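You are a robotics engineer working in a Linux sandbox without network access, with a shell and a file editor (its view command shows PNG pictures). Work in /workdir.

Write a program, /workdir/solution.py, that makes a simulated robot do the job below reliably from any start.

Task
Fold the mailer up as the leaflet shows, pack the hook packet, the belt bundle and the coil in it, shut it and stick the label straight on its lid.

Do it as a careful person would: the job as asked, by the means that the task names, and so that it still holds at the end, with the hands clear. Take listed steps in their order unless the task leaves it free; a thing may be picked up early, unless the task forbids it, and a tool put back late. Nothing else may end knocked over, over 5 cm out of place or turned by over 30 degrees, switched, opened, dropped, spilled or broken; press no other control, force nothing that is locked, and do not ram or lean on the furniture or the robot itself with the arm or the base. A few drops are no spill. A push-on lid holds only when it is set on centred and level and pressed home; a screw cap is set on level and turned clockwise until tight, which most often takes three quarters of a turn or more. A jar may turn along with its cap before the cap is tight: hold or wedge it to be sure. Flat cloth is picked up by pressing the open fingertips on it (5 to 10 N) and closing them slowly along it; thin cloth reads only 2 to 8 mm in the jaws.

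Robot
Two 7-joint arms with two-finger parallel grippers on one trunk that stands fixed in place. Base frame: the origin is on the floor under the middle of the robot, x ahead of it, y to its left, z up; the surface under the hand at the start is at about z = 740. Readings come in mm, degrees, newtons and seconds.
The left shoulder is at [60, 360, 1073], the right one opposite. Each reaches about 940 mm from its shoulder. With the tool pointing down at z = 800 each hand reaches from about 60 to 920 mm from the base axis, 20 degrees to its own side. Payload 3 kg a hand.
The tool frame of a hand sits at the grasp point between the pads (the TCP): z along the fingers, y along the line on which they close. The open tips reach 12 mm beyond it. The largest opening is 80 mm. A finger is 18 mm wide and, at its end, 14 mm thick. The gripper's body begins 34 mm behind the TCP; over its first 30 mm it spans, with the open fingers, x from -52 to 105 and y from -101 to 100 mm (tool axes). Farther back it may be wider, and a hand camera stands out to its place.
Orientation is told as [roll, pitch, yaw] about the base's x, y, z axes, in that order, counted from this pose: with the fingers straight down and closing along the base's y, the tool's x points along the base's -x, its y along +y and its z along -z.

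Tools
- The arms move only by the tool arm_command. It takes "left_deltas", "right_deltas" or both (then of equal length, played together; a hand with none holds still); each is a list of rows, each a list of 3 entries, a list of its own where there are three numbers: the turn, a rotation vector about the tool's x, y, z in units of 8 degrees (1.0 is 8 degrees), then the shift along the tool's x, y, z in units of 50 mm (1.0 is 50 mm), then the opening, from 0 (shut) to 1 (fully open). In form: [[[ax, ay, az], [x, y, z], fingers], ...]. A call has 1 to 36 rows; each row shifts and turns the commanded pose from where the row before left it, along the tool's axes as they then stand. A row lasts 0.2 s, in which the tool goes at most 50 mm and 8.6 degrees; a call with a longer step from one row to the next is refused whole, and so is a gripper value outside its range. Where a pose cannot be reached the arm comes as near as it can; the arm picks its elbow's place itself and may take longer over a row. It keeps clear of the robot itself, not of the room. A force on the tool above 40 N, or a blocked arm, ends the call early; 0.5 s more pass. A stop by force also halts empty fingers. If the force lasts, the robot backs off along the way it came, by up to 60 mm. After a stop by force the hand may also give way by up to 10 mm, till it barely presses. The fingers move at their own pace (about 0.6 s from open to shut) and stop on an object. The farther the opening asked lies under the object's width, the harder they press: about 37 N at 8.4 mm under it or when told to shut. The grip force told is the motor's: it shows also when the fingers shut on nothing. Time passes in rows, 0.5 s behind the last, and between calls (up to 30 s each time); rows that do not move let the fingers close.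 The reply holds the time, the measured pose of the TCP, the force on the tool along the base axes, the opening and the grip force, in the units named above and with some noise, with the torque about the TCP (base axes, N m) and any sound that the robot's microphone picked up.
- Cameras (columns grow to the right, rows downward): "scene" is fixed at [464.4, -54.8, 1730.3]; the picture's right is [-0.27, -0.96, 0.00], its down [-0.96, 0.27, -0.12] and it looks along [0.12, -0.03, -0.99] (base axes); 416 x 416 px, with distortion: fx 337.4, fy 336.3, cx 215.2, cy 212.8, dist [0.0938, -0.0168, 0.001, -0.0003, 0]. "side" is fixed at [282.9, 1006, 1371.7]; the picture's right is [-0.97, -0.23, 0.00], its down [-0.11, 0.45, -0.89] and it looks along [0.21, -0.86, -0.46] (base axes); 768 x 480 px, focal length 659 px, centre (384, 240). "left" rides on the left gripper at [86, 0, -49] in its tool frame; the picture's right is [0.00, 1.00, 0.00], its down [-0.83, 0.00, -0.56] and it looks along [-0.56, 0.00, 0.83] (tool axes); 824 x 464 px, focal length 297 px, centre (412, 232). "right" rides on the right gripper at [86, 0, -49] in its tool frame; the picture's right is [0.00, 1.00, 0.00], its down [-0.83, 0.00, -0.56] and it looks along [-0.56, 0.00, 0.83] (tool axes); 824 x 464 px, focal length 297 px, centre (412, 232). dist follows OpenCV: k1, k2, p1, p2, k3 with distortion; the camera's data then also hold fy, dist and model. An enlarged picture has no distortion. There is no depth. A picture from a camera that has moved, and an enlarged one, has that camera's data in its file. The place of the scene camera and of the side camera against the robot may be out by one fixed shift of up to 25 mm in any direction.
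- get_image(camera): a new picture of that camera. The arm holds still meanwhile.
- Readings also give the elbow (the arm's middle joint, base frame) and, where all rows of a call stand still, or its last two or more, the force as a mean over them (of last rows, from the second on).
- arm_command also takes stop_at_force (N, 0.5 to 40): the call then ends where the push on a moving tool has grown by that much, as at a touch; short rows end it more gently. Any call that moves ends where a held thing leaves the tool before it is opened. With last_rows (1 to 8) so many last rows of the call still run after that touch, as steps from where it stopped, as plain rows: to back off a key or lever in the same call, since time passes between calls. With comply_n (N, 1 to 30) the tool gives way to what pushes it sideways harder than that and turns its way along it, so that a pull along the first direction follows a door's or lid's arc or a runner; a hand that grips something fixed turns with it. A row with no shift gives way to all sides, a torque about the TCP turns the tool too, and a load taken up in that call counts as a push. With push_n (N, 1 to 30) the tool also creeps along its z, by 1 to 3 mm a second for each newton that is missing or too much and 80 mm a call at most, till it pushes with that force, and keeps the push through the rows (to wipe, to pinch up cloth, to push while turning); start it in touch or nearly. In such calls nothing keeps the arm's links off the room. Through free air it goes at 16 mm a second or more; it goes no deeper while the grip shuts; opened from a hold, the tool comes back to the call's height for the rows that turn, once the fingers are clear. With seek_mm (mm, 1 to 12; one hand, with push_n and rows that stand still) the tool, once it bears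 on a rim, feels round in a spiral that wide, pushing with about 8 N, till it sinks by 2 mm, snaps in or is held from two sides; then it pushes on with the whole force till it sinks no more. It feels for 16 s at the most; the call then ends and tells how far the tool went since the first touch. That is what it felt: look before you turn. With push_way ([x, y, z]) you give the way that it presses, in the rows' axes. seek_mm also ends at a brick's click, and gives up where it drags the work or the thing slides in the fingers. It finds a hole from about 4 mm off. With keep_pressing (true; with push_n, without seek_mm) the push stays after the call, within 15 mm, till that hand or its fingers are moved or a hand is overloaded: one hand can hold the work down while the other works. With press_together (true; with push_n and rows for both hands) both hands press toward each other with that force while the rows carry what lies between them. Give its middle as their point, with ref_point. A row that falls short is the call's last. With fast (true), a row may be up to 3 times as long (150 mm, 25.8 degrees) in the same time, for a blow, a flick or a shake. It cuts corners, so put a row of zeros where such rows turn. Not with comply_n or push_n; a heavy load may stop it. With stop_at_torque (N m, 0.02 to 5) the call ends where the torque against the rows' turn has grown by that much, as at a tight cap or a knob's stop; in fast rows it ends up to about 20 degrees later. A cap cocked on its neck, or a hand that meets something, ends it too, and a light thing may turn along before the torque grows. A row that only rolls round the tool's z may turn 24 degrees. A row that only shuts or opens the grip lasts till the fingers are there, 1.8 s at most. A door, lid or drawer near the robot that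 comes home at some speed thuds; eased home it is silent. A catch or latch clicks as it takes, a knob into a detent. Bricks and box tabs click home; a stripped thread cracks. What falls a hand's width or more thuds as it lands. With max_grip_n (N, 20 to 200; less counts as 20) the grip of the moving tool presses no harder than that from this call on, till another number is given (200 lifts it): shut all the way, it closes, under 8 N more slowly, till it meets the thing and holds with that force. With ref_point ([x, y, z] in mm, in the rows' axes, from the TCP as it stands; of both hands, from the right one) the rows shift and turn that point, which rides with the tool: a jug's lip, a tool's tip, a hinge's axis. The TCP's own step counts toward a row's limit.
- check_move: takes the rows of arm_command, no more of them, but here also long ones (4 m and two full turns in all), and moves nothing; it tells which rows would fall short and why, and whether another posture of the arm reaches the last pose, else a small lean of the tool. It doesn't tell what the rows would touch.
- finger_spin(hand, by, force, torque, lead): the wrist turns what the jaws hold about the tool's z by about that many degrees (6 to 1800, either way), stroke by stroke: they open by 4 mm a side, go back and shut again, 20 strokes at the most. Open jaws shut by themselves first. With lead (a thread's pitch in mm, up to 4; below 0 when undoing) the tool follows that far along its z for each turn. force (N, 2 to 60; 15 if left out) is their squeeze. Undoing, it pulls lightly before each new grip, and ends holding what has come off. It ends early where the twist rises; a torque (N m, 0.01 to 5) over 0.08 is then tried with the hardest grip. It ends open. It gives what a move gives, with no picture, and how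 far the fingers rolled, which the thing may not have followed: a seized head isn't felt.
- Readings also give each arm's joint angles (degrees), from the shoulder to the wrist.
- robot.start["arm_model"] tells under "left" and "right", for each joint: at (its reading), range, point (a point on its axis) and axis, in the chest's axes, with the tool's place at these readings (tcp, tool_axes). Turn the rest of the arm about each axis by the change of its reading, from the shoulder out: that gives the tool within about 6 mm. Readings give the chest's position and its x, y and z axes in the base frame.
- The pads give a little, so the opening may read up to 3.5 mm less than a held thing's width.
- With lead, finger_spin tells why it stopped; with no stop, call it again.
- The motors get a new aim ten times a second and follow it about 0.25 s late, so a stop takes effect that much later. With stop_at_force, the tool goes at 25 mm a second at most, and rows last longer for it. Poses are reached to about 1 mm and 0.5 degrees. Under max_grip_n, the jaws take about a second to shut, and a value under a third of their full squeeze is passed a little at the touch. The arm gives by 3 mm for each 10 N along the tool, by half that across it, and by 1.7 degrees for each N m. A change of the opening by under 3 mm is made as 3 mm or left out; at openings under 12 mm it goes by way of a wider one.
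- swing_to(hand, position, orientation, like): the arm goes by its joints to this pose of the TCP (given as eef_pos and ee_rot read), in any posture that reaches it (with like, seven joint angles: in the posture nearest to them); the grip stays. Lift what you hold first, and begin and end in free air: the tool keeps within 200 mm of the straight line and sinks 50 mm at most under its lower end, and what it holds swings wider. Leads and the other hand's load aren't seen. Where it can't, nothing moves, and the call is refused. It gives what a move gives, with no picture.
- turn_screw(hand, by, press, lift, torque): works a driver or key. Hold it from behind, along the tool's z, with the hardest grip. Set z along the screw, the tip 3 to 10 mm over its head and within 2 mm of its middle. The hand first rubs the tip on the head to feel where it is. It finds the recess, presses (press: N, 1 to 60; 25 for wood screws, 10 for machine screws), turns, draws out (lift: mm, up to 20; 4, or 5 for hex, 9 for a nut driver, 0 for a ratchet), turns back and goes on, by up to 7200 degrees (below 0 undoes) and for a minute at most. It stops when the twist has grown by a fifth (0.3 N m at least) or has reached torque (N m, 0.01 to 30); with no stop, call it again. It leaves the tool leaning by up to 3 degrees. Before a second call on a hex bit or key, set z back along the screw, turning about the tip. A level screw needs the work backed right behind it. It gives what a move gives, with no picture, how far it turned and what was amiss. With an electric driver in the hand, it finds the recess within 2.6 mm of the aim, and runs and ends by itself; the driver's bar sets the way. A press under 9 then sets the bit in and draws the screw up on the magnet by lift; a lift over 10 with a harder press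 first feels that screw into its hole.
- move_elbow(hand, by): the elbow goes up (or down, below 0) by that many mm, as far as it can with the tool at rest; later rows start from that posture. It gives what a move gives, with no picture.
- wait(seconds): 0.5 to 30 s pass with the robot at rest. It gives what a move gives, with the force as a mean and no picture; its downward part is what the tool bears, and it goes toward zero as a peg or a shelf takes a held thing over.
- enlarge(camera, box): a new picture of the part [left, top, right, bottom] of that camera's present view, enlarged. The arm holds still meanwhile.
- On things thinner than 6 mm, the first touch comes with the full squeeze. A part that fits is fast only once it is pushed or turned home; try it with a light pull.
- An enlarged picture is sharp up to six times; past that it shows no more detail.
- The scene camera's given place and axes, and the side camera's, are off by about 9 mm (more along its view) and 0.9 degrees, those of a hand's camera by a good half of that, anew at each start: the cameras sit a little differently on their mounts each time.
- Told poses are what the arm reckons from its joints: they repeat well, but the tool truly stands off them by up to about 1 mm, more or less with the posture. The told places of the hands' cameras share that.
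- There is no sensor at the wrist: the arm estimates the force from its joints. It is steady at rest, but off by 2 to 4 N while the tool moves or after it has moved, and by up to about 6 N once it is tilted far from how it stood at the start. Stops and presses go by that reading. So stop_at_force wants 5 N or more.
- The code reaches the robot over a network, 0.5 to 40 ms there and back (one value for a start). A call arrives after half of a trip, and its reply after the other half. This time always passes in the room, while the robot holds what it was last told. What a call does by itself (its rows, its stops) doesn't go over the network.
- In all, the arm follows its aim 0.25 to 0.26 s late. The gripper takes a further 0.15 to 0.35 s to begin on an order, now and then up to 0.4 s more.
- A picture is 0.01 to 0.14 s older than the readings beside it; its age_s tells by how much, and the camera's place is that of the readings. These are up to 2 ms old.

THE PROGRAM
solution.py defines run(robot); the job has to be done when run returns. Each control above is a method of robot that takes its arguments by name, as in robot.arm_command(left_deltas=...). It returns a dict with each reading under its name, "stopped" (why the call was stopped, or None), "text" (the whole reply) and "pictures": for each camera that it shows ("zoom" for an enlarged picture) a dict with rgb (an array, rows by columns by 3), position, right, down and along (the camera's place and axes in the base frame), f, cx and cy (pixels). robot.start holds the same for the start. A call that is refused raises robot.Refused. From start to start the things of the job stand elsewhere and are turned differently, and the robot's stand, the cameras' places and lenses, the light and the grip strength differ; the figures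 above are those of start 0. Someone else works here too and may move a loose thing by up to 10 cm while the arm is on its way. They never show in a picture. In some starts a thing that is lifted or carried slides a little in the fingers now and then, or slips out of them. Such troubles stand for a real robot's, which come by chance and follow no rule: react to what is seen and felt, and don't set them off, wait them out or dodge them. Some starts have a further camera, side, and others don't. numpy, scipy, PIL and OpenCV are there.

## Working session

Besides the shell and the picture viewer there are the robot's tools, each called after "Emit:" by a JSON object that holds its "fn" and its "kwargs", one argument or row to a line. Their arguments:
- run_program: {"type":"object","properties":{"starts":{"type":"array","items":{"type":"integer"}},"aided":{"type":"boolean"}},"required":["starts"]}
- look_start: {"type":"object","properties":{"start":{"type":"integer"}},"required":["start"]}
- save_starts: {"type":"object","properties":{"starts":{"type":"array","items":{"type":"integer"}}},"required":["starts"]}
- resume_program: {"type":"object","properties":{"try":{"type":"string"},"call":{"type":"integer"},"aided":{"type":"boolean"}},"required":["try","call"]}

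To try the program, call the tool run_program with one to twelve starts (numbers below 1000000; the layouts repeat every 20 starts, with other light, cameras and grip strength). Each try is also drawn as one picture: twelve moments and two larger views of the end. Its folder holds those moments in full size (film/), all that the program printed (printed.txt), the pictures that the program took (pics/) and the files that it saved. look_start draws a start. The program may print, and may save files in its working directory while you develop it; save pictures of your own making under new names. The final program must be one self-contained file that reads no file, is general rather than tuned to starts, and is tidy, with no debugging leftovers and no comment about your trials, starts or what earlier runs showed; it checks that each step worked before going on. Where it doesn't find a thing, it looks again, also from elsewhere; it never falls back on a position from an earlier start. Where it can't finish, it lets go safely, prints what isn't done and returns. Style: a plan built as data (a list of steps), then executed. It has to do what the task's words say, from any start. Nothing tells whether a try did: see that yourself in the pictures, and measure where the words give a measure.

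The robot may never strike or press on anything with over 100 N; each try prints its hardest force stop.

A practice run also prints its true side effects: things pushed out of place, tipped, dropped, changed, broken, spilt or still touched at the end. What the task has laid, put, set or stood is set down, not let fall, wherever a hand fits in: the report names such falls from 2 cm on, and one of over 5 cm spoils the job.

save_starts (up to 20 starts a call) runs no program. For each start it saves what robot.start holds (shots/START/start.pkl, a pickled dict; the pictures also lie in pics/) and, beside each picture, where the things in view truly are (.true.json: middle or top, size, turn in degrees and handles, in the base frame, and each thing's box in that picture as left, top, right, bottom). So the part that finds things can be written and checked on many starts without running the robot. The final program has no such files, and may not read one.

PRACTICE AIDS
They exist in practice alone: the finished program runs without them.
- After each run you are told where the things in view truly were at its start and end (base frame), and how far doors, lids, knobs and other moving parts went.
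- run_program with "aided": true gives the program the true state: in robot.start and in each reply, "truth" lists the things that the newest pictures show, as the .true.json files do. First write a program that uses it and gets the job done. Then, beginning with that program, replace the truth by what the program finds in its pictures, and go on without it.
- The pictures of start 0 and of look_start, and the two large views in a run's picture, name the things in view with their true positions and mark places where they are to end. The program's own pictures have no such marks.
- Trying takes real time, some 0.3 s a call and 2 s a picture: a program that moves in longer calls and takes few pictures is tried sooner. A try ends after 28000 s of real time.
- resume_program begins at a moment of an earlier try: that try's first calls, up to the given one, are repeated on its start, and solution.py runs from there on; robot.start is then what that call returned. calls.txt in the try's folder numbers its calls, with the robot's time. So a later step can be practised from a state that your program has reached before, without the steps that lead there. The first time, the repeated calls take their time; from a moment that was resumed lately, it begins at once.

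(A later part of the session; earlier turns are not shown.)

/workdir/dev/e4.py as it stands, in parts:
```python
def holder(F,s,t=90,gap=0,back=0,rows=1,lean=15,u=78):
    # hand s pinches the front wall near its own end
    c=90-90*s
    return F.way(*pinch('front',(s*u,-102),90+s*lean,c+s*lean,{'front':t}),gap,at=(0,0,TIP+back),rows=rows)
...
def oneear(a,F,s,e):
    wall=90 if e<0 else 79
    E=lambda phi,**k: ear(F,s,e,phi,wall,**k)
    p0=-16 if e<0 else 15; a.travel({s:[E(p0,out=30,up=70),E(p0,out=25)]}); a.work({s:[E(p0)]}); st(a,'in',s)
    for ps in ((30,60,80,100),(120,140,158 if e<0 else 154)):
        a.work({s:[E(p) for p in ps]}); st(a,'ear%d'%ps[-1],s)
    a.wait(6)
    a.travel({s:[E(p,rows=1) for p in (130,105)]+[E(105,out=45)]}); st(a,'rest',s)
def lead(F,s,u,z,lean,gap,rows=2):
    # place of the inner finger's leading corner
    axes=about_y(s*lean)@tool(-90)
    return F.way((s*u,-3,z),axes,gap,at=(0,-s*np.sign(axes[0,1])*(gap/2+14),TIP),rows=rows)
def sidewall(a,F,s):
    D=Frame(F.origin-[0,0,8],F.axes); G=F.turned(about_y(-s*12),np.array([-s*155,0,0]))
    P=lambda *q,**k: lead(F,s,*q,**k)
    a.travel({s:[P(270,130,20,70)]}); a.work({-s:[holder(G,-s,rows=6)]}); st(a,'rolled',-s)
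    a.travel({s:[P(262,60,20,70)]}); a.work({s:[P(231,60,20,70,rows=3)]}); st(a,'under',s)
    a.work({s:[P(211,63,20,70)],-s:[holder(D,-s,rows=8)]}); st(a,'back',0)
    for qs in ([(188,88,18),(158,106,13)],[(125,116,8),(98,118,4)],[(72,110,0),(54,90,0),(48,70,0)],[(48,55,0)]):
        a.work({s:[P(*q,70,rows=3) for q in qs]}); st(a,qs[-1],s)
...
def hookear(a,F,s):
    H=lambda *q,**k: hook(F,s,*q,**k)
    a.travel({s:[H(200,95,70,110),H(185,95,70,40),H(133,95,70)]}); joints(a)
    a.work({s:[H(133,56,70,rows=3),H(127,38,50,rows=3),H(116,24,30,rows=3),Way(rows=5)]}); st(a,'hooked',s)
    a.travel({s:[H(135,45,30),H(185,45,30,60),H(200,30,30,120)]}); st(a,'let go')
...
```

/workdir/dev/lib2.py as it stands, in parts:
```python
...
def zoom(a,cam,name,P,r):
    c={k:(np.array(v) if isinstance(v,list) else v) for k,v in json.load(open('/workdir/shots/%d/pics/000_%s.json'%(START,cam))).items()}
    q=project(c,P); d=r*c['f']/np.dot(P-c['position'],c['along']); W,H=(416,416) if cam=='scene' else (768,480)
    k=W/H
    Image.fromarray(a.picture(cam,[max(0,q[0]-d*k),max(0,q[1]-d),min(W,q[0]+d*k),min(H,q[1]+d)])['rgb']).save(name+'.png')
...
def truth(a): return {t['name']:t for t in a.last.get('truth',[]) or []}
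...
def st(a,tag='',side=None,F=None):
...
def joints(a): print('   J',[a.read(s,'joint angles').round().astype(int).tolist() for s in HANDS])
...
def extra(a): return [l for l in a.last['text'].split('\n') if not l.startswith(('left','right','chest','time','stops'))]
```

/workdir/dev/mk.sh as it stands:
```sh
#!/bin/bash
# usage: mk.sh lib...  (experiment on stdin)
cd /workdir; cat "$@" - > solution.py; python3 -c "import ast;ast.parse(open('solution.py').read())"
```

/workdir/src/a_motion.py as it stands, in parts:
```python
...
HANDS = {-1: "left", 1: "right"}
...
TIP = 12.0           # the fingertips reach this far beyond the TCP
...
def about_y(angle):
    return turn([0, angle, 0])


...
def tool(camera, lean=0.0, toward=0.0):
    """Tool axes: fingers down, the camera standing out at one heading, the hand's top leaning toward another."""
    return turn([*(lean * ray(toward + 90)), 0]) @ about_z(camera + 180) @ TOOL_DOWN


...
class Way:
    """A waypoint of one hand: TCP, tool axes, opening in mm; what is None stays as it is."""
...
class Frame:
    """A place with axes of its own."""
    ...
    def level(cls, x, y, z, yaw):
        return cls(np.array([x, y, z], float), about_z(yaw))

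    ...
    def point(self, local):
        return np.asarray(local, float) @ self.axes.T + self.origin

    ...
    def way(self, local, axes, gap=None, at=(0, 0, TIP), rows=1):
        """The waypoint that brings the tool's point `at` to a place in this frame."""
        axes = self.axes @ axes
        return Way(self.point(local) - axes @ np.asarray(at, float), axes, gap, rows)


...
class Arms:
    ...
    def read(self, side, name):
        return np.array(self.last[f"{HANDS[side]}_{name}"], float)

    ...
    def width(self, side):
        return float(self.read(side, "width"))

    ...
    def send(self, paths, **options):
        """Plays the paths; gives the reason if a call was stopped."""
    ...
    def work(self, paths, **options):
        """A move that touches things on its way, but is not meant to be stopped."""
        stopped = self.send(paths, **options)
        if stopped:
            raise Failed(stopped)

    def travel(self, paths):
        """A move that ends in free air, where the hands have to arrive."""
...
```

View /workdir/dev/t.png

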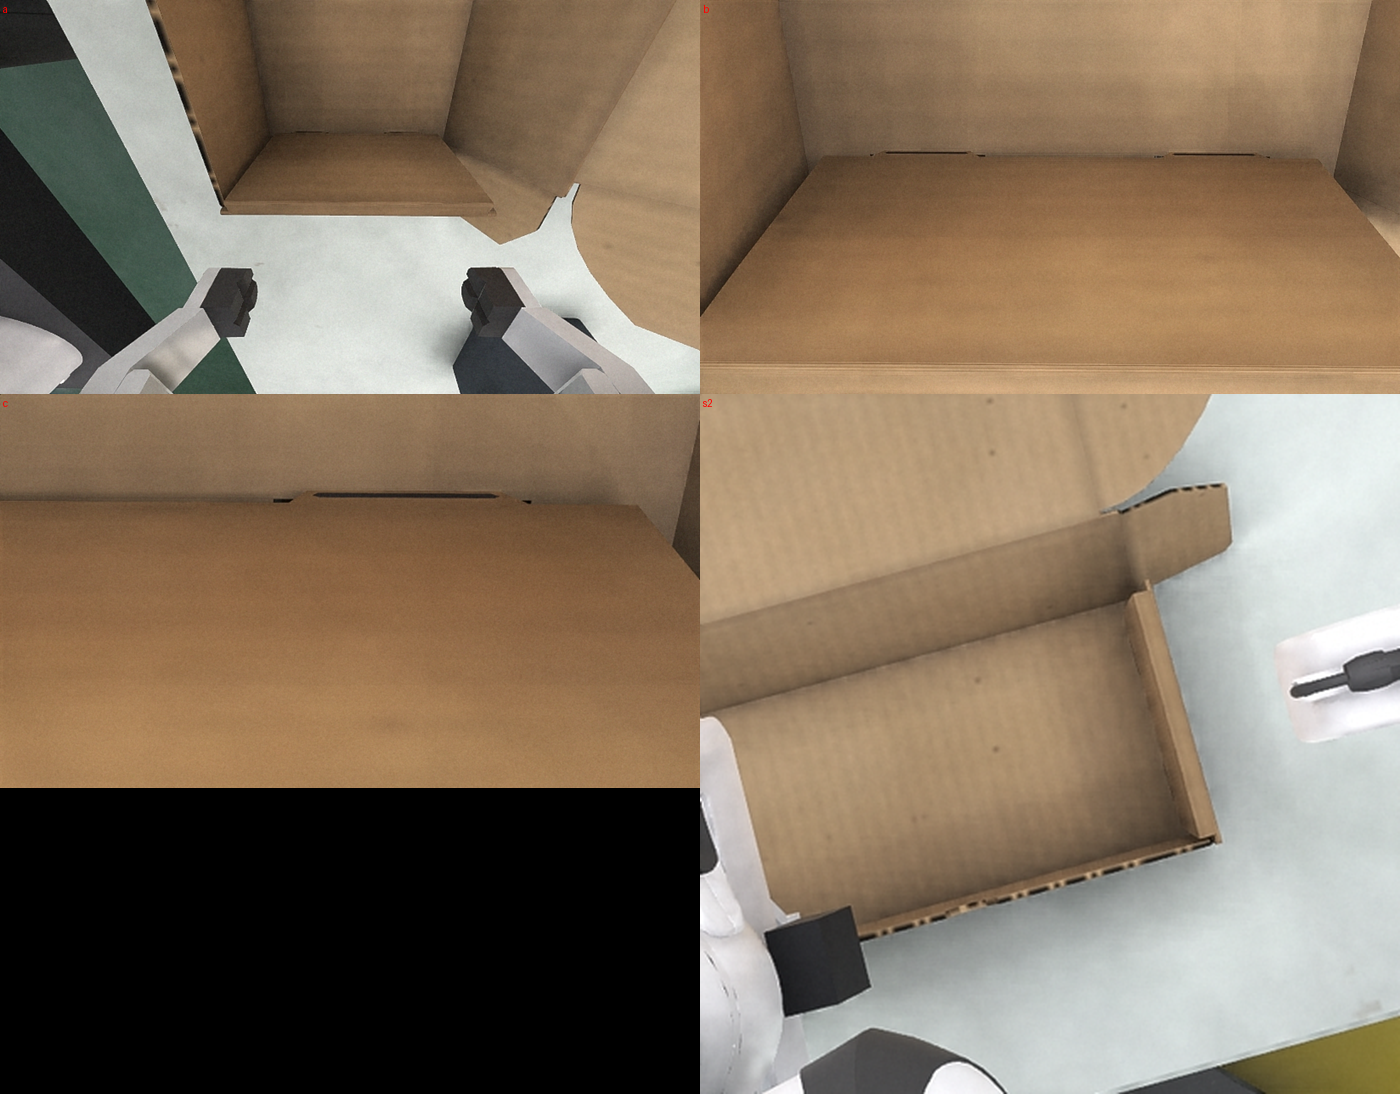

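```bash
cd /workdir; dev/mk.sh src/a_motion.py src/b_model.py dev/lib2.py dev/e3.py dev/e4.py <<'E'
def exp(a):
    F=Frame.level(471,6,740.4,-89.6); a.gap[L]=0; a.aim[L]=(a.aim[L][0]-[0,0,4],a.aim[L][1]); s=R; a.gap[R]=24
    def P(z,g,lean=0,u=99.7,rows=3): return F.way((s*u,-3,z+45),about_y(s*lean)@tool(-90),g,at=(0,0,TIP-45),rows=rows)
    def go(tag,w,**k):
        r=a.send({s:[w,Way(rows=2)]},**k); T=truth(a); g=[T['mailer right '+n]['now'] for n in ('outer wall','wall top','inner wall') if 'mailer right '+n in T]
        foot=round(103+69*np.cos(np.radians(g[0]))+7*np.cos(np.radians(g[0]+g[1]))+71*np.cos(np.radians(sum(g))),1) if len(g)==3 else None
        print(tag,r,a.read(s,'contact_force').round().tolist(),a.width(s),a.read(s,'gripper_force'),g,foot,T['mailer']['centre'],extra(a))
    go('24',P(29,24,u=94)); go('pre',P(24,24,u=94))
    for l in (-4,-8,-11,-14,-16,-18,-20,-22): go(l,P(23,24,l,u=94,rows=5))
    go('p',P(19,24,-22,u=94)); go('p',P(14,24,-22,u=94))
    a.travel({s:[P(40,40,-10,u=94),P(140,30,0),P(160,30,0,u=220)]}); st(a,'off',s)
E
```

```text
(no output)
```

Emit:
{"fn": "resume_program", "kwargs": {
  "try": "runs/053_start0",
  "call": 104,
  "aided": true
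}}

```text
start 0: the program ran to its end; ended at 247 s after 13 calls; force stops 0; side effects: sample box front is still touched; picture: runs/056_start0/film.png
truly, at the start (base frame, mm): mailer middle [458.0, -29.0, 741.0], turned -102.0 degrees; hook packet middle [670.0, 162.0, 748.0], turned -180.0 degrees; mailer inside top [462.0, -30.0, 743.0], turned -102.0 degrees; belt bundle middle [433.0, 276.0, 748.0], turned 98.0 degrees; coil middle [629.0, 254.0, 748.0], turned -105.0 degrees; label middle [618.0, -351.0, 815.0], turned -90.0 degrees; mailer left inner wall middle [501.0, 179.0, 741.0], turned to 0.0 degrees (shut 90.0, open 0.0); mailer right back ear middle [518.0, -168.0, 741.0], turned to 0.0 degrees (shut 90.0, open 0.0); mailer right wall top middle [422.0, -202.0, 741.0], turned to 0.0 degrees (shut 90.0, open 0.0); mailer right outer wall middle [430.0, -164.0, 741.0], turned to -0.0 degrees (shut 90.0, open 0.0); mailer left wall top middle [494.0, 143.0, 741.0], turned to 0.0 degrees (shut 90.0, open 0.0); mailer right inner wall middle [414.0, -238.0, 741.0], turned to 0.0 degrees (shut 90.0, open 0.0); mailer right lid wing middle [605.0, -180.0, 741.0], turned to 0.0 degrees (shut 90.0, open 0.0); mailer left outer wall middle [486.0, 106.0, 741.0], turned to -0.0 degrees (shut 90.0, open 0.0); mailer right front ear middle [347.0, -133.0, 741.0], turned to -0.0 degrees (shut 90.0, open 0.0); mailer left front ear middle [398.0, 110.0, 741.0], turned to -0.0 degrees (shut 90.0, open 0.0)
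truly, at the end (base frame, mm): mailer middle [472.0, 5.0, 742.0], turned -90.0 degrees; hook packet middle [668.0, 170.0, 748.0], turned 176.0 degrees; mailer inside top [476.0, 5.0, 743.0], turned -90.0 degrees; belt bundle middle [432.0, 285.0, 748.0], turned 100.0 degrees; coil middle [629.0, 254.0, 748.0], turned -105.0 degrees; label middle [618.0, -351.0, 815.0], turned -90.0 degrees; mailer left front ear middle [417.0, 128.0, 775.0], turned to -0.6 degrees (shut 90.0, open 0.0); mailer front wall middle [418.0, 4.0, 776.0], turned to 89.6 degrees (shut 90.0, open 0.0); mailer left outer wall middle [471.0, 143.0, 742.0], turned to 0.5 degrees (shut 90.0, open 0.0); mailer left wall top middle [471.0, 181.0, 742.0], turned to 1.2 degrees (shut 90.0, open 0.0); mailer left back ear middle [536.0, 128.0, 773.0], turned to -15.7 degrees (shut 90.0, open 0.0); mailer right wall top middle [473.0, -142.0, 799.0], turned to 46.7 degrees (shut 90.0, open 0.0); mailer back wall middle [530.0, 5.0, 776.0], turned to 82.4 degrees (shut 90.0, open 0.0); mailer right inner wall middle [472.0, -109.0, 814.0], turned to 61.9 degrees (shut 90.0, open 0.0); mailer left inner wall middle [471.0, 218.0, 744.0], turned to 1.2 degrees (shut 90.0, open 0.0); mailer right lid wing middle [565.0, -112.0, 853.0], turned to 1.3 degrees (shut 90.0, open 0.0)
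truly, parts that move: mailer left inner wall turns from 90 (shut) to 0 (open) degrees: 0 at the start, 0 to 1.2 on the way, 1.2 at the end; mailer right back ear turns from 90 (shut) to 0 (open) degrees: 0 at the start, 0 to 89.4 on the way, 89.4 at the end; mailer right wall top turns from 90 (shut) to 0 (open) degrees: 0 at the start, 0 to 82.9 on the way, 46.7 at the end; mailer right outer wall turns from 90 (shut) to 0 (open) degrees: -0 at the start, -0 to 89.6 on the way, 89.6 at the end; mailer left wall top turns from 90 (shut) to 0 (open) degrees: 0 at the start, 0 to 1.2 on the way, 1.2 at the end; mailer right inner wall turns from 90 (shut) to 0 (open) degrees: 0 at the start, 0 to 104.4 on the way, 61.9 at the end; mailer right lid wing turns from 90 (shut) to 0 (open) degrees: 0 at the start, 0 to 1.4 on the way, 1.3 at the end; mailer left outer wall turns from 90 (shut) to 0 (open) degrees: -0 at the start, -0 to 0.6 on the way, 0.5 at the end
24 None [-2.0, 1.0, 2.0] 24.2 0.3 [88.9, 80.1, 82.5] 74.9 [471.0, 6.0, 742.0] []
pre None [-2.0, 2.0, 4.0] 24.2 0.4 [89.0, 81.5, 81.7] 75.6 [471.0, 6.0, 741.0] []
-4 None [-2.0, 1.0, 6.0] 24.2 0.6 [89.1, 82.9, 84.4] 80.5 [471.0, 6.0, 741.0] []
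-8 None [0.0, 6.0, 4.0] 24.6 2.8 [89.1, 82.5, 85.4] 81.2 [471.0, 5.0, 741.0] []
-11 None [-0.0, 7.0, 3.0] 24.6 2.4 [89.1, 81.5, 86.8] 81.7 [471.0, 4.0, 741.0] []
-14 None [-1.0, 9.0, 3.0] 24.8 3.7 [89.2, 78.7, 91.0] 83.4 [471.0, 4.0, 741.0] []
-16 None [-2.0, 7.0, 5.0] 24.6 2.9 [89.2, 76.6, 94.2] 84.8 [471.0, 3.0, 741.0] []
-18 None [-4.0, 9.0, 5.0] 24.8 2.9 [89.3, 75.4, 96.0] 85.6 [471.0, 3.0, 741.0] []
-20 None [-3.0, 10.0, 7.0] 24.8 2.9 [89.4, 72.7, 100.6] 88.0 [471.0, 3.0, 741.0] []
-22 None [-2.0, 10.0, 3.0] 24.8 3.4 [89.6, 70.7, 104.2] 90.1 [471.0, 2.0, 741.0] []
p None [-1.0, 8.0, 6.0] 24.6 2.0 [89.6, 70.7, 104.4] 90.3 [471.0, 2.0, 741.0] []
p None [-5.0, 5.0, 19.0] 24.6 2.3 [89.6, 70.8, 104.4] 90.5 [471.0, 2.0, 741.0] []
246.9 off F[0, 1, 0] w29.4 > [472, 5, 742] -90.0  bw=82 fw=90 lbe=-16 riw=62 rwt=47
```

```bash
cd /workdir; cat >> dev/e4.py <<'E'
def sidego(a,s,tag,w,**k):
    r=a.send({s:[w,Way(rows=2)]},**k); T=truth(a); g=[T['mailer %s '%HANDS[s]+n]['now'] for n in ('outer wall','wall top','inner wall') if 'mailer %s '%HANDS[s]+n in T]
    foot=np.round([103+69*np.cos(np.radians(g[0]))+7*np.cos(np.radians(g[0]+g[1]))+71*np.cos(np.radians(sum(g))),1.5+69*np.sin(np.radians(g[0]))+7*np.sin(np.radians(g[0]+g[1]))+70*np.sin(np.radians(sum(g)))],1) if len(g)==3 else None
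    print(tag,(r or '')[:30],a.read(s,'contact_force').round().astype(int).tolist(),a.width(s),a.read(s,'gripper_force'),g,foot,T['mailer']['centre'][1],extra(a) or '')
E
dev/mk.sh src/a_motion.py src/b_model.py dev/lib2.py dev/e3.py dev/e4.py <<'E'
def exp(a):
    F=Frame.level(471,6,740.4,-89.6); a.gap[L]=0; a.aim[L]=(a.aim[L][0]-[0,0,4],a.aim[L][1]); s=R; a.gap[R]=24
    def P(z,g,lean=0,u=99.7,rows=3): return F.way((s*u,-3,z),about_y(s*lean)@tool(-90),g,rows=rows)
    go=lambda *q,**k: sidego(a,s,*q,**k)
    for l,z in ((-3,24),(-3,15),(-7,24),(-7,15),(-12,18)):
        go(('pre',l,z),P(z,24,l,u=96)); go('close',P(z,0,l,u=100,rows=6)); go('deeper',P(z-5,0,l,u=100)); go('open',P(z-5,20,l,u=99)); go('up',P(30,24,0,u=96))
    a.travel({s:[P(140,30,0),P(160,30,0,u=220)]}); st(a,'off',s)
E
```

```text
(no output)
```

Emit:
{"fn": "resume_program", "kwargs": {
  "try": "runs/053_start0",
  "call": 104,
  "aided": true
}}

```text
start 0: the program ran to its end; ended at 272 s after 26 calls; force stops 4, the hardest at 45 N; side effects: sample box front is still touched; picture: runs/057_start0/film.png
truly, at the start (base frame, mm): mailer middle [458.0, -29.0, 741.0], turned -102.0 degrees; hook packet middle [670.0, 162.0, 748.0], turned -180.0 degrees; mailer inside top [462.0, -30.0, 743.0], turned -102.0 degrees; belt bundle middle [433.0, 276.0, 748.0], turned 98.0 degrees; coil middle [629.0, 254.0, 748.0], turned -105.0 degrees; label middle [618.0, -351.0, 815.0], turned -90.0 degrees; mailer left inner wall middle [501.0, 179.0, 741.0], turned to 0.0 degrees (shut 90.0, open 0.0); mailer right back ear middle [518.0, -168.0, 741.0], turned to 0.0 degrees (shut 90.0, open 0.0); mailer right wall top middle [422.0, -202.0, 741.0], turned to 0.0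 degrees (shut 90.0, open 0.0); mailer right outer wall middle [430.0, -164.0, 741.0], turned to -0.0 degrees (shut 90.0, open 0.0); mailer left wall top middle [494.0, 143.0, 741.0], turned to 0.0 degrees (shut 90.0, open 0.0); mailer right inner wall middle [414.0, -238.0, 741.0], turned to 0.0 degrees (shut 90.0, open 0.0); mailer right lid wing middle [605.0, -180.0, 741.0], turned to 0.0 degrees (shut 90.0, open 0.0); mailer left outer wall middle [486.0, 106.0, 741.0], turned to -0.0 degrees (shut 90.0, open 0.0); mailer right front ear middle [347.0, -133.0, 741.0], turned to -0.0 degrees (shut 90.0, open 0.0); mailer left front ear middle [398.0, 110.0, 741.0], turned to -0.0 degrees (shut 90.0, open 0.0)
truly, at the end (base frame, mm): mailer middle [472.0, 8.0, 742.0], turned -89.0 degrees; hook packet middle [668.0, 170.0, 748.0], turned 176.0 degrees; mailer inside top [476.0, 8.0, 743.0], turned -89.0 degrees; belt bundle middle [432.0, 285.0, 748.0], turned 100.0 degrees; coil middle [629.0, 254.0, 748.0], turned -105.0 degrees; label middle [618.0, -351.0, 815.0], turned -90.0 degrees; mailer left front ear middle [416.0, 131.0, 775.0], turned to -0.6 degrees (shut 90.0, open 0.0); mailer front wall middle [418.0, 7.0, 776.0], turned to 89.8 degrees (shut 90.0, open 0.0); mailer left outer wall middle [471.0, 146.0, 742.0], turned to 0.3 degrees (shut 90.0, open 0.0); mailer left wall top middle [470.0, 183.0, 742.0], turned to 1.1 degrees (shut 90.0, open 0.0); mailer left back ear middle [532.0, 131.0, 774.0], turned to -15.7 degrees (shut 90.0, open 0.0); mailer back wall middle [527.0, 8.0, 776.0], turned to 88.1 degrees (shut 90.0, open 0.0); mailer right lid wing middle [556.0, -109.0, 856.0], turned to 1.3 degrees (shut 90.0, open 0.0); mailer left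 lid wing middle [552.0, 126.0, 856.0], turned to 3.6 degrees (shut 90.0, open 0.0); mailer left inner wall middle [470.0, 221.0, 744.0], turned to 1.1 degrees (shut 90.0, open 0.0); mailer right wall top middle [473.0, -93.0, 810.0], turned to 93.4 degrees (shut 90.0, open 0.0)
truly, parts that move: mailer left inner wall turns from 90 (shut) to 0 (open) degrees: 0 at the start, 0 to 1.1 on the way, 1.1 at the end; mailer right back ear turns from 90 (shut) to 0 (open) degrees: 0 at the start, 0 to 92 on the way, 89.5 at the end; mailer right wall top turns from 90 (shut) to 0 (open) degrees: 0 at the start, 0 to 94.4 on the way, 93.4 at the end; mailer right outer wall turns from 90 (shut) to 0 (open) degrees: -0 at the start, -0 to 90.5 on the way, 89.6 at the end; mailer left wall top turns from 90 (shut) to 0 (open) degrees: 0 at the start, 0 to 1.2 on the way, 1.1 at the end; mailer right inner wall turns from 90 (shut) to 0 (open) degrees: 0 at the start, 0 to 112.1 on the way, 86 at the end; mailer right lid wing turns from 90 (shut) to 0 (open) degrees: 0 at the start, 0 to 1.4 on the way, 1.3 at the end; mailer left outer wall turns from 90 (shut) to 0 (open) degrees: -0 at the start, -0 to 0.6 on the way, 0.3 at the end
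, 1, 6] 24.2 0.3 [89.1, 81.8, 84.6] [79.4  3.8] 6.0 
close stopped in row 1 (right hand): [0, -4, 2] 9.2 37.1 [90.3, 67.8, 112.1] [96.4  3.1] 8.0 ['stopped in row 1 (right hand): the force on the tool passed its limit at 40 N (the readings are from after the stop); the commanded pose is now the measured one']
deeper  [-1, -4, 20] 9.2 37.0 [90.4, 68.6, 111.4] [96.5  3. ] 8.0 
open  [1, -7, 20] 20.0 0.1 [90.5, 69.4, 107.7] [92.9  3. ] 7.0 
up  [0, 2, -1] 24.2 0.2 [88.9, 67.6, 94.7] [75.  7.] 5.0 
('pre', -3, 15)  [-8, -4, 26] 24.2 0.3 [90.4, 82.7, 81.2] [76.4  4. ] 6.0 
close  [-6, 2, 26] 20.5 35.9 [89.1, 83.4, 84.1] [80.7  3.3] 6.0 
deeper stopped in row 5 (right hand): [3, -2, 4] 12.2 4.6 [90.3, 68.7, 108.9] [93.5  3.1] 8.0 ['stopped in row 5 (right hand): the force on the tool passed its limit at 42 N (the readings are from after the stop); the commanded pose is now the measured one']
open stopped in row 5 (right hand): [0, 1, 2] 20.0 0.0 [89.7, 81.9, 97.4] [95.2  1.5] 8.0 ['heard: click, click', 'stopped in row 5 (right hand): the force on the tool passed its limit at 45 N (the readings are from after the stop); the commanded pose is now the measured one']
up  [0, 1, 0] 24.2 0.1 [89.6, 81.9, 97.5] [95.3  1.5] 8.0 
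('pre', -7, 24)  [1, 0, 5] 24.2 0.1 [90.3, 81.8, 97.5] [95.2  1.5] 8.0 
close  [-2, 2, 7] 10.3 37.6 [90.3, 82.0, 98.3] [96.4  1.4] 8.0 
deeper  [-7, -1, 20] 10.3 37.0 [90.3, 82.0, 98.3] [96.4  1.4] 8.0 
open  [-4, -2, 17] 20.0 0.1 [90.4, 94.0, 86.3] [96.4 -0. ] 8.0 
up  [0, 1, 0] 23.9 0.0 [89.6, 93.1, 86.3] [95.3  0.2] 8.0 
('pre', -7, 15)  [-6, -9, 26] 23.9 0.1 [90.4, 94.1, 86.1] [96.3 -0. ] 9.0 
close  [-5, 0, 28] 10.3 37.3 [90.3, 94.1, 86.4] [96.7 -0. ] 9.0 
deeper  [-7, -1, 39] 10.3 37.0 [90.3, 94.1, 86.3] [96.5 -0. ] 9.0 
open stopped in row 4 (right hand): [0, 2, 2] 20.0 0.0 [89.6, 93.3, 86.1] [95.3  0.2] 8.0 ['stopped in row 4 (right hand): the force on the tool passed its limit at 41 N (the readings are from after the stop); the commanded pose is now the measured one']
up  [-1, 2, 1] 24.2 0.0 [89.6, 93.3, 86.1] [95.3  0.2] 8.0 
('pre', -12, 18)  [-2, -3, 15] 24.2 0.1 [90.4, 94.1, 86.1] [96.3 -0. ] 8.0 
close  [-2, 2, 13] 12.2 37.0 [90.3, 93.9, 86.5] [96.5 -0. ] 9.0 
deeper  [-4, -1, 25] 12.2 37.0 [90.3, 93.9, 86.5] [96.5 -0. ] 9.0 
open  [-4, -6, 28] 19.8 0.2 [90.4, 94.4, 86.0] [96.5 -0.1] 8.0 
up  [-1, 1, 0] 23.7 0.0 [89.6, 93.4, 86.0] [95.3  0.1] 8.0 
271.6 off F[0, 1, -1] w29.9 > [472, 8, 742] -89.0  bw=88 fw=90 lbe=-16 llw=4 rwt=93
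```

```bash
cd /workdir
dev/mk.sh src/a_motion.py src/b_model.py dev/lib2.py dev/e3.py dev/e4.py <<'E'
def exp(a):
    F=Frame.level(471,6,740.4,-89.6); a.gap[L]=0; a.aim[L]=(a.aim[L][0]-[0,0,4],a.aim[L][1]); s=R; a.gap[R]=24
    def P(z,g,lean=0,u=99.7,rows=3): return F.way((s*u,-3,z),about_y(s*lean)@tool(-90),g,rows=rows)
    go=lambda *q,**k: sidego(a,s,*q,**k)
    go('close',P(31,10.0,u=99.5,rows=5))
    for z in (25,21,18,15,13,11.5): go(z,P(z,10.0,u=99.5))
    go('open',P(13,20,u=99.5))
    a.travel({s:[P(140,30,0),P(160,30,0,u=220)]}); st(a,'off',s)
E
```

```text
(no output)
```

Emit:
{"fn": "resume_program", "kwargs": {
  "try": "runs/053_start0",
  "call": 104,
  "aided": true
}}

```text
start 0: the program ran to its end; ended at 237 s after 9 calls; force stops 1, the hardest at 41 N; side effects: sample box front is still touched; picture: runs/058_start0/film.png
truly, at the start (base frame, mm): mailer middle [458.0, -29.0, 741.0], turned -102.0 degrees; hook packet middle [670.0, 162.0, 748.0], turned -180.0 degrees; mailer inside top [462.0, -30.0, 743.0], turned -102.0 degrees; belt bundle middle [433.0, 276.0, 748.0], turned 98.0 degrees; coil middle [629.0, 254.0, 748.0], turned -105.0 degrees; label middle [618.0, -351.0, 815.0], turned -90.0 degrees; mailer left inner wall middle [501.0, 179.0, 741.0], turned to 0.0 degrees (shut 90.0, open 0.0); mailer right back ear middle [518.0, -168.0, 741.0], turned to 0.0 degrees (shut 90.0, open 0.0); mailer right wall top middle [422.0, -202.0, 741.0], turned to 0.0 degrees (shut 90.0, open 0.0); mailer right outer wall middle [430.0, -164.0, 741.0], turned to -0.0 degrees (shut 90.0, open 0.0); mailer left wall top middle [494.0, 143.0, 741.0], turned to 0.0 degrees (shut 90.0, open 0.0); mailer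 right inner wall middle [414.0, -238.0, 741.0], turned to 0.0 degrees (shut 90.0, open 0.0); mailer right lid wing middle [605.0, -180.0, 741.0], turned to 0.0 degrees (shut 90.0, open 0.0); mailer left outer wall middle [486.0, 106.0, 741.0], turned to -0.0 degrees (shut 90.0, open 0.0); mailer right front ear middle [347.0, -133.0, 741.0], turned to -0.0 degrees (shut 90.0, open 0.0); mailer left front ear middle [398.0, 110.0, 741.0], turned to -0.0 degrees (shut 90.0, open 0.0)
truly, at the end (base frame, mm): mailer middle [472.0, 6.0, 742.0], turned -90.0 degrees; hook packet middle [668.0, 170.0, 748.0], turned 176.0 degrees; mailer inside top [476.0, 6.0, 743.0], turned -90.0 degrees; belt bundle middle [432.0, 285.0, 748.0], turned 100.0 degrees; coil middle [629.0, 254.0, 748.0], turned -105.0 degrees; label middle [618.0, -351.0, 815.0], turned -90.0 degrees; mailer left front ear middle [417.0, 129.0, 775.0], turned to -0.7 degrees (shut 90.0, open 0.0); mailer front wall middle [418.0, 5.0, 776.0], turned to 89.4 degrees (shut 90.0, open 0.0); mailer left outer wall middle [471.0, 144.0, 742.0], turned to 0.6 degrees (shut 90.0, open 0.0); mailer left wall top middle [471.0, 181.0, 742.0], turned to 1.2 degrees (shut 90.0, open 0.0); mailer left back ear middle [536.0, 129.0, 773.0], turned to -15.7 degrees (shut 90.0, open 0.0); mailer right wall top middle [473.0, -141.0, 799.0], turned to 42.3 degrees (shut 90.0, open 0.0); mailer back wall middle [531.0, 6.0, 776.0], turned to 81.9 degrees (shut 90.0, open 0.0); mailer right inner wall middle [473.0, -109.0, 815.0], turned to 65.0 degrees (shut 90.0, open 0.0); mailer left inner wall middle [471.0, 219.0, 744.0], turned to 1.2 degrees (shut 90.0, open 0.0); mailer right lid wing middle [567.0, -111.0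, 852.0], turned to 1.3 degrees (shut 90.0, open 0.0)
truly, parts that move: mailer left inner wall turns from 90 (shut) to 0 (open) degrees: 0 at the start, 0 to 1.2 on the way, 1.2 at the end; mailer right back ear turns from 90 (shut) to 0 (open) degrees: 0 at the start, 0 to 90.6 on the way, 90.6 at the end; mailer right wall top turns from 90 (shut) to 0 (open) degrees: 0 at the start, 0 to 80 on the way, 42.3 at the end; mailer right outer wall turns from 90 (shut) to 0 (open) degrees: -0 at the start, -0 to 90.4 on the way, 90.4 at the end; mailer left wall top turns from 90 (shut) to 0 (open) degrees: 0 at the start, 0 to 1.2 on the way, 1.2 at the end; mailer right inner wall turns from 90 (shut) to 0 (open) degrees: 0 at the start, 0 to 109.3 on the way, 65 at the end; mailer right lid wing turns from 90 (shut) to 0 (open) degrees: 0 at the start, 0 to 1.4 on the way, 1.3 at the end; mailer left outer wall turns from 90 (shut) to 0 (open) degrees: -0 at the start, -0 to 0.6 on the way, 0.6 at the end
close  [-1, 2, -3] 11.0 2.7 [89.8, 69.4, 108.1] [93.4  3.1] 6.0 
25  [-1, 2, 5] 11.0 3.4 [89.8, 69.5, 108.1] [93.5  3. ] 6.0 
21  [-3, 0, 12] 11.0 3.2 [90.0, 69.3, 108.3] [93.5  3. ] 6.0 
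18  [-6, -1, 20] 11.0 3.6 [90.0, 69.3, 108.3] [93.5  3. ] 6.0 
15  [-9, -3, 29] 11.0 3.7 [90.1, 69.3, 108.3] [93.5  3. ] 6.0 
13  [-10, -4, 32] 11.0 3.6 [90.2, 69.3, 108.3] [93.5  3. ] 6.0 
11.5 stopped in row 5 (right hand): [0, -1, 2] 10.6 1.2 [89.9, 69.2, 109.3] [94.6  3. ] 6.0 ['stopped in row 5 (right hand): the force on the tool passed its limit at 41 N (the readings are from after the stop); the commanded pose is now the measured one']
open  [-5, -5, 37] 19.6 0.1 [90.4, 69.4, 109.1] [94.6  2.9] 6.0 
237.0 off F[0, 1, 1] w29.4 > [472, 6, 742] -90.0  bw=82 fw=89 lbe=-16 riw=65 rwt=42
```

```bash
cd /workdir; dev/mk.sh src/a_motion.py src/b_model.py dev/lib2.py dev/e3.py dev/e4.py <<'E'
def exp(a):
    F=Frame.level(471,6,740.4,-89.6); a.gap[L]=0; a.aim[L]=(a.aim[L][0]-[0,0,4],a.aim[L][1]); s=R; a.gap[R]=24
    def P(z,g,lean=0,u=99.7,rows=3): return F.way((s*u,-3,z),about_y(s*lean)@tool(-90),g,rows=rows)
    go=lambda *q,**k: sidego(a,s,*q,**k)
    go('close',P(31,7.0,u=99.5,rows=5))
    for z in (25,21,18,15,13): go(z,P(z,7.0,u=99.5))
    go('open',P(14,20,u=99.5))
    a.travel({s:[P(140,30,0),P(160,30,0,u=220)]}); st(a,'off',s)
E
```

```text
(no output)
```

Emit:
{"fn": "resume_program", "kwargs": {
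  "try": "runs/053_start0",
  "call": 104,
  "aided": true
}}

```text
start 0: the program ran to its end; ended at 236 s after 8 calls; force stops 1, the hardest at 40 N; side effects: sample box front is still touched; picture: runs/059_start0/film.png
truly, at the start (base frame, mm): mailer middle [458.0, -29.0, 741.0], turned -102.0 degrees; hook packet middle [670.0, 162.0, 748.0], turned -180.0 degrees; mailer inside top [462.0, -30.0, 743.0], turned -102.0 degrees; belt bundle middle [433.0, 276.0, 748.0], turned 98.0 degrees; coil middle [629.0, 254.0, 748.0], turned -105.0 degrees; label middle [618.0, -351.0, 815.0], turned -90.0 degrees; mailer left inner wall middle [501.0, 179.0, 741.0], turned to 0.0 degrees (shut 90.0, open 0.0); mailer right back ear middle [518.0, -168.0, 741.0], turned to 0.0 degrees (shut 90.0, open 0.0); mailer right wall top middle [422.0, -202.0, 741.0], turned to 0.0 degrees (shut 90.0, open 0.0); mailer right outer wall middle [430.0, -164.0, 741.0], turned to -0.0 degrees (shut 90.0, open 0.0); mailer left wall top middle [494.0, 143.0, 741.0], turned to 0.0 degrees (shut 90.0, open 0.0); mailer right inner wall middle [414.0, -238.0, 741.0], turned to 0.0 degrees (shut 90.0, open 0.0); mailer right lid wing middle [605.0, -180.0, 741.0], turned to 0.0 degrees (shut 90.0, open 0.0); mailer left outer wall middle [486.0, 106.0, 741.0], turned to -0.0 degrees (shut 90.0, open 0.0); mailer right front ear middle [347.0, -133.0, 741.0], turned to -0.0 degrees (shut 90.0, open 0.0); mailer left front ear middle [398.0, 110.0, 741.0], turned to -0.0 degrees (shut 90.0, open 0.0)
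truly, at the end (base frame, mm): mailer middle [472.0, 6.0, 742.0], turned -90.0 degrees; hook packet middle [668.0, 170.0, 748.0], turned 176.0 degrees; mailer inside top [476.0, 6.0, 743.0], turned -90.0 degrees; belt bundle middle [432.0, 285.0, 748.0], turned 100.0 degrees; coil middle [629.0, 254.0, 748.0], turned -105.0 degrees; label middle [618.0, -351.0, 815.0], turned -90.0 degrees; mailer left front ear middle [417.0, 130.0, 775.0], turned to -0.7 degrees (shut 90.0, open 0.0); mailer front wall middle [418.0, 6.0, 776.0], turned to 90.0 degrees (shut 90.0, open 0.0); mailer left outer wall middle [471.0, 144.0, 742.0], turned to 0.5 degrees (shut 90.0, open 0.0); mailer left wall top middle [470.0, 182.0, 742.0], turned to 1.2 degrees (shut 90.0, open 0.0); mailer left back ear middle [533.0, 129.0, 774.0], turned to -15.7 degrees (shut 90.0, open 0.0); mailer back wall middle [527.0, 6.0, 776.0], turned to 87.8 degrees (shut 90.0, open 0.0); mailer right lid wing middle [555.0, -111.0, 856.0], turned to 1.3 degrees (shut 90.0, open 0.0); mailer left inner wall middle [470.0, 219.0, 744.0], turned to 1.2 degrees (shut 90.0, open 0.0); mailer left lid wing middle [553.0, 124.0, 856.0], turned to 3.6 degrees (shut 90.0, open 0.0); mailer right wall top middle [472.0, -94.0, 811.0], turned to 90.6 degrees (shut 90.0, open 0.0)
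truly, parts that move: mailer left inner wall turns from 90 (shut) to 0 (open) degrees: 0 at the start, 0 to 1.2 on the way, 1.2 at the end; mailer right back ear turns from 90 (shut) to 0 (open) degrees: 0 at the start, 0 to 90.1 on the way, 90.1 at the end; mailer right wall top turns from 90 (shut) to 0 (open) degrees: 0 at the start, 0 to 91.6 on the way, 90.6 at the end; mailer right outer wall turns from 90 (shut) to 0 (open) degrees: -0 at the start, -0 to 90.4 on the way, 90.4 at the end; mailer left wall top turns from 90 (shut) to 0 (open) degrees: 0 at the start, 0 to 1.2 on the way, 1.2 at the end; mailer right inner wall turns from 90 (shut) to 0 (open) degrees: 0 at the start, 0 to 111.1 on the way, 88.7 at the end; mailer right lid wing turns from 90 (shut) to 0 (open) degrees: 0 at the start, 0 to 1.4 on the way, 1.3 at the end; mailer left outer wall turns from 90 (shut) to 0 (open) degrees: -0 at the start, -0 to 0.6 on the way, 0.5 at the end
close  [-2, 2, -3] 9.2 10.7 [90.0, 68.9, 111.1] [96.5  3. ] 6.0 
25  [-5, -2, 12] 9.2 11.0 [90.1, 69.4, 110.7] [96.6  3. ] 6.0 
21 stopped in row 3 (left hand):  [0, 1, -2] 9.4 11.3 [89.9, 78.2, 102.1] [96.5  1.9] 6.0 ['stopped in row 3 (left hand): the force on the tool passed its limit at 40 N (the readings are from after the stop); the commanded pose is now the measured one']
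18  [-1, -2, 15] 9.4 11.7 [90.2, 79.7, 100.6] [96.5  1.7] 6.0 ['heard: click, click']
15  [-4, -4, 24] 9.4 11.2 [90.3, 79.7, 100.6] [96.5  1.7] 6.0 
13  [-5, -5, 27] 9.4 11.7 [90.3, 80.6, 99.7] [96.5  1.6] 6.0 
open  [-3, -4, 28] 20.5 0.0 [90.4, 91.6, 88.7] [96.4  0.3] 6.0 
236.1 off F[-2, 2, 0] w30.4 > [472, 6, 742] -90.0  bw=88 fw=90 lbe=-16 llw=4 rwt=91
```

```bash
cd /workdir
tail -3 runs/059_start0/calls.txt
cat >> dev/e4.py <<'E'
def lock(a,F,s):
    P=lambda *q,**k: lead(F,s,*q,**k)
    Q=lambda z,g,rows=3: F.way((s*99.7,-3,z),tool(-90),g,rows=rows)
    go=lambda *q,**k: sidego(a,s,*q,**k)
    go('55',P(48,42,0,55,rows=3)); go('42',P(56,33,0,42,rows=3)); go('24',P(70,29,0,24,rows=3))
    a.work({-s:[holder(F,-s,u=70,gap=20,rows=4)]})
    go('close',Q(31,7,5))
    for z in (20,13): go(z,Q(z,7,5))
    go('open',Q(13,20)); a.travel({s:[Q(100,20)]}); st(a,'locked',s)
def grabfront(a,F,s,u=70):
    D=Frame(F.origin-[0,0,8],F.axes)
    a.travel({s:[holder(F,s,gap=40,back=90,u=u),holder(F,s,gap=40,u=u)]}); a.work({s:[holder(F,s,gap=0,u=u,rows=6),holder(D,s,u=u,rows=4)]}); st(a,'holding',s)
E
sed -i 's/def holder(F,s,t=90,gap=0,back=0,rows=1,lean=15,u=78)/def holder(F,s,t=90,gap=0,back=0,rows=1,lean=15,u=70)/' dev/e4.py
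dev/mk.sh src/a_motion.py src/b_model.py dev/lib2.py dev/e3.py dev/e4.py <<'E'
def exp(a):
    F=Frame.level(471.5,6,740.4,-89.8); a.gap[L]=0
    a.work({L:[holder(F,L,gap=30,u=78,rows=4)]}); a.travel({L:[holder(F,L,gap=30,back=90,u=78),F.way((-230,-30,160),tool(-90),0)]}); st(a,'free')
    grabfront(a,F,R); joints(a)
    oneear(a,F,L,-1); hookear(a,F,L); oneear(a,F,L,1); sidewall(a,F,L); joints(a); lock(a,F,L)
    a.travel({L:[F.way((-250,-30,200),tool(-90),60)],R:[holder(F,R,gap=20,back=90),F.way((250,-30,200),tool(-90),60)]}); st(a,'done')
    zoom(a,'scene','a',F.point((0,30,40)),200); zoom(a,'side','b',F.point((0,30,80)),200)
    for n in ('hook packet','belt bundle','coil'): zoom(a,'side',n[0]+n[1],np.array(truth(a)[n]['centre']),45); print(truth(a)[n])
E
```

```text
110 231.1 s arm_command
111 233.5 s arm_command
112 236.1 s arm_command
```

Emit:
{"fn": "resume_program", "kwargs": {
  "try": "runs/059_start0",
  "call": 112,
  "aided": true
}}

```text
start 0: the program ran to its end; ended at 332 s after 43 calls; force stops 1, the hardest at 40 N; side effects: none; picture: runs/060_start0/film.png
truly, at the start (base frame, mm): mailer middle [458.0, -29.0, 741.0], turned -102.0 degrees; hook packet middle [670.0, 162.0, 748.0], turned -180.0 degrees; mailer inside top [462.0, -30.0, 743.0], turned -102.0 degrees; belt bundle middle [433.0, 276.0, 748.0], turned 98.0 degrees; coil middle [629.0, 254.0, 748.0], turned -105.0 degrees; label middle [618.0, -351.0, 815.0], turned -90.0 degrees; mailer left inner wall middle [501.0, 179.0, 741.0], turned to 0.0 degrees (shut 90.0, open 0.0); mailer right back ear middle [518.0, -168.0, 741.0], turned to 0.0 degrees (shut 90.0, open 0.0); mailer right wall top middle [422.0, -202.0, 741.0], turned to 0.0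 degrees (shut 90.0, open 0.0); mailer right outer wall middle [430.0, -164.0, 741.0], turned to -0.0 degrees (shut 90.0, open 0.0); mailer left wall top middle [494.0, 143.0, 741.0], turned to 0.0 degrees (shut 90.0, open 0.0); mailer right inner wall middle [414.0, -238.0, 741.0], turned to 0.0 degrees (shut 90.0, open 0.0); mailer right lid wing middle [605.0, -180.0, 741.0], turned to 0.0 degrees (shut 90.0, open 0.0); mailer left outer wall middle [486.0, 106.0, 741.0], turned to -0.0 degrees (shut 90.0, open 0.0); mailer right front ear middle [347.0, -133.0, 741.0], turned to -0.0 degrees (shut 90.0, open 0.0); mailer left front ear middle [398.0, 110.0, 741.0], turned to -0.0 degrees (shut 90.0, open 0.0)
truly, at the end (base frame, mm): mailer middle [472.0, 5.0, 741.0], turned -90.0 degrees; hook packet middle [668.0, 170.0, 748.0], turned 176.0 degrees; mailer inside top [476.0, 5.0, 743.0], turned -90.0 degrees; belt bundle middle [432.0, 285.0, 748.0], turned 100.0 degrees; coil middle [629.0, 254.0, 748.0], turned -105.0 degrees; label middle [618.0, -351.0, 815.0], turned -90.0 degrees; mailer left lid wing middle [553.0, 123.0, 855.0], turned to 2.9 degrees (shut 90.0, open 0.0); mailer right lid wing middle [556.0, -112.0, 854.0], turned to 1.1 degrees (shut 90.0, open 0.0); mailer right wall top middle [473.0, -96.0, 811.0], turned to 89.9 degrees (shut 90.0, open 0.0); mailer left wall top middle [471.0, 105.0, 811.0], turned to 89.1 degrees (shut 90.0, open 0.0); mailer right outer wall middle [473.0, -99.0, 776.0], turned to 89.6 degrees (shut 90.0, open 0.0); mailer left outer wall middle [471.0, 108.0, 776.0], turned to 89.6 degrees (shut 90.0, open 0.0); mailer left front ear middle [441.0, 104.0, 774.0], turned to 89.5 degrees (shut 90.0, open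 0.0); mailer right inner wall middle [472.0, -92.0, 777.0], turned to 89.5 degrees (shut 90.0, open 0.0); mailer left inner wall middle [471.0, 101.0, 777.0], turned to 90.3 degrees (shut 90.0, open 0.0); mailer right back ear middle [503.0, -95.0, 775.0], turned to 89.5 degrees (shut 90.0, open 0.0)
truly, parts that move: mailer left inner wall turns from 90 (shut) to 0 (open) degrees: 0 at the start, 0 to 108.7 on the way, 90.3 at the end; mailer right back ear turns from 90 (shut) to 0 (open) degrees: 0 at the start, 0 to 90.1 on the way, 89.5 at the end; mailer right wall top turns from 90 (shut) to 0 (open) degrees: 0 at the start, 0 to 91.6 on the way, 89.9 at the end; mailer right outer wall turns from 90 (shut) to 0 (open) degrees: -0 at the start, -0 to 90.4 on the way, 89.6 at the end; mailer left wall top turns from 90 (shut) to 0 (open) degrees: 0 at the start, 0 to 99.3 on the way, 89.1 at the end; mailer right inner wall turns from 90 (shut) to 0 (open) degrees: 0 at the start, 0 to 111.1 on the way, 89.5 at the end; mailer right lid wing turns from 90 (shut) to 0 (open) degrees: 0 at the start, 0 to 1.4 on the way, 1.1 at the end; mailer left outer wall turns from 90 (shut) to 0 (open) degrees: -0 at the start, -0 to 90.4 on the way, 89.6 at the end
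472, 6, 742] -90.0  fw=90 lbe=37 llw=3 rbe=90 rfe=90 riw=89 row=90 rwt=90
281.4 in F[-1, 1, -2] w0.0 > [472, 6, 742] -90.0  fw=90 lbe=37 llw=3 rbe=90 rfe=90 riw=89 row=90 rwt=90
284.5 ear100 F[-2, 2, 0] w0.0 > [473, 6, 741] -90.0  fw=90 lbe=106 lfe=94 llw=3 rfe=90 riw=89 row=90 rwt=90
286.2 ear154 F[-2, 2, 0] w0.0 > [474, 5, 741] -90.0  bw=87 fw=90 lbe=152 lfe=94 rfe=90 riw=89 row=90 rwt=90
294.7 rest F[0, 1, 0] w0.0 > [473, 6, 742] -90.0  fw=90 lbe=90 lfe=94 rfe=90 riw=89 row=90 rwt=90
298.3 rolled F[-1, 2, -1] w2.8 > [471, 3, 776] -89.0 12 bw=88 fw=90 rbe=90 rfe=90 riw=89 row=90 rwt=90
300.8 under F[1, 5, 1] w69.5 > [471, 1, 774] -89.0 11 bw=88 fw=90 low=2 rbe=90 rfe=90 riw=89 row=90 rwt=90
302.9 back F[0, 4, 1] w69.5 F[-5, -7, 16] w2.8 > [471, 4, 741] -90.0  bw=88 fw=91 liw=13 low=22 lwt=14 rbe=90 rfe=90 riw=90 row=90 rwt=90
304.7 (158, 106, 13) F[0, 4, 2] w69.7 > [472, 4, 741] -90.0  fw=91 liw=12 llw=3 low=49 lwt=21 rbe=90 rfe=90 riw=90 row=90 rwt=90
306.4 (98, 118, 4) F[0, 2, 1] w69.7 > [472, 5, 741] -90.0  fw=91 liw=6 llw=3 low=85 lwt=13 rbe=90 rfe=90 riw=90 row=90 rwt=90
308.7 (48, 70, 0) F[0, 1, 2] w69.7 > [472, 5, 741] -90.0  fw=90 lbe=90 lfe=94 liw=10 low=90 lwt=81 rfe=90 riw=90 row=90 rwt=90
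310.0 (48, 55, 0) F[0, 0, 2] w69.7 > [472, 5, 741] -90.0  fw=90 lbe=90 lfe=94 liw=14 low=90 lwt=99 rfe=90 riw=90 row=90 rwt=90
   J [[25, 19, 6, 140, -6, 21, 37], [26, 19, 16, 145, 46, 9, -95]]
55  [1, -1, 2] 55.0 0.8 [90.4, 99.3, 29.0] [40.2 25.6] 6.0 
42  [0, -1, 2] 42.1 0.2 [90.3, 99.2, 45.1] [54.6 12.3] 6.0 
24  [-2, -4, 5] 24.6 1.6 [90.2, 99.0, 61.2] [72.   3.4] 6.0 
close  [1, 0, 4] 10.3 14.5 [90.3, 68.9, 108.7] [93.5  3. ] 6.0 
20  [-2, 0, 15] 9.4 10.4 [90.0, 82.7, 97.7] [96.6  1.4] 5.0 ['heard: click, click']
13  [-7, 4, 31] 9.4 11.2 [90.0, 89.7, 90.7] [96.5  0.5] 4.0 
open  [0, 0, 1] 20.5 0.0 [89.6, 89.6, 90.3] [95.9  0.6] 5.0 
326.0 locked F[0, 0, -1] w20.5 > [472, 5, 741] -90.0  fw=90 lbe=90 lfe=90 liw=90 low=90 lwt=89 rfe=90 riw=90 row=90 rwt=90
330.9 done > [472, 5, 741] -90.0  lfe=90 liw=90 llw=3 low=90 lwt=89 rfe=90 riw=90 row=90 rwt=90
{'name': 'hook packet', 'centre': [668.0, 170.0, 748.0], 'size': [70.0, 40.0, 16.0], 'yaw': 176.0, 'tilt': 0, 'foot_top_z': [740.0, 756.0]}
{'name': 'belt bundle', 'centre': [432.0, 285.0, 748.0], 'size': [54.0, 54.0, 17.0], 'yaw': 100.0, 'tilt': 0, 'foot_top_z': [740.0, 757.0]}
{'name': 'coil', 'centre': [629.0, 254.0, 748.0], 'size': [52.0, 52.0, 16.0], 'yaw': -105.0, 'tilt': 0, 'foot_top_z': [740.0, 756.0]}
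```

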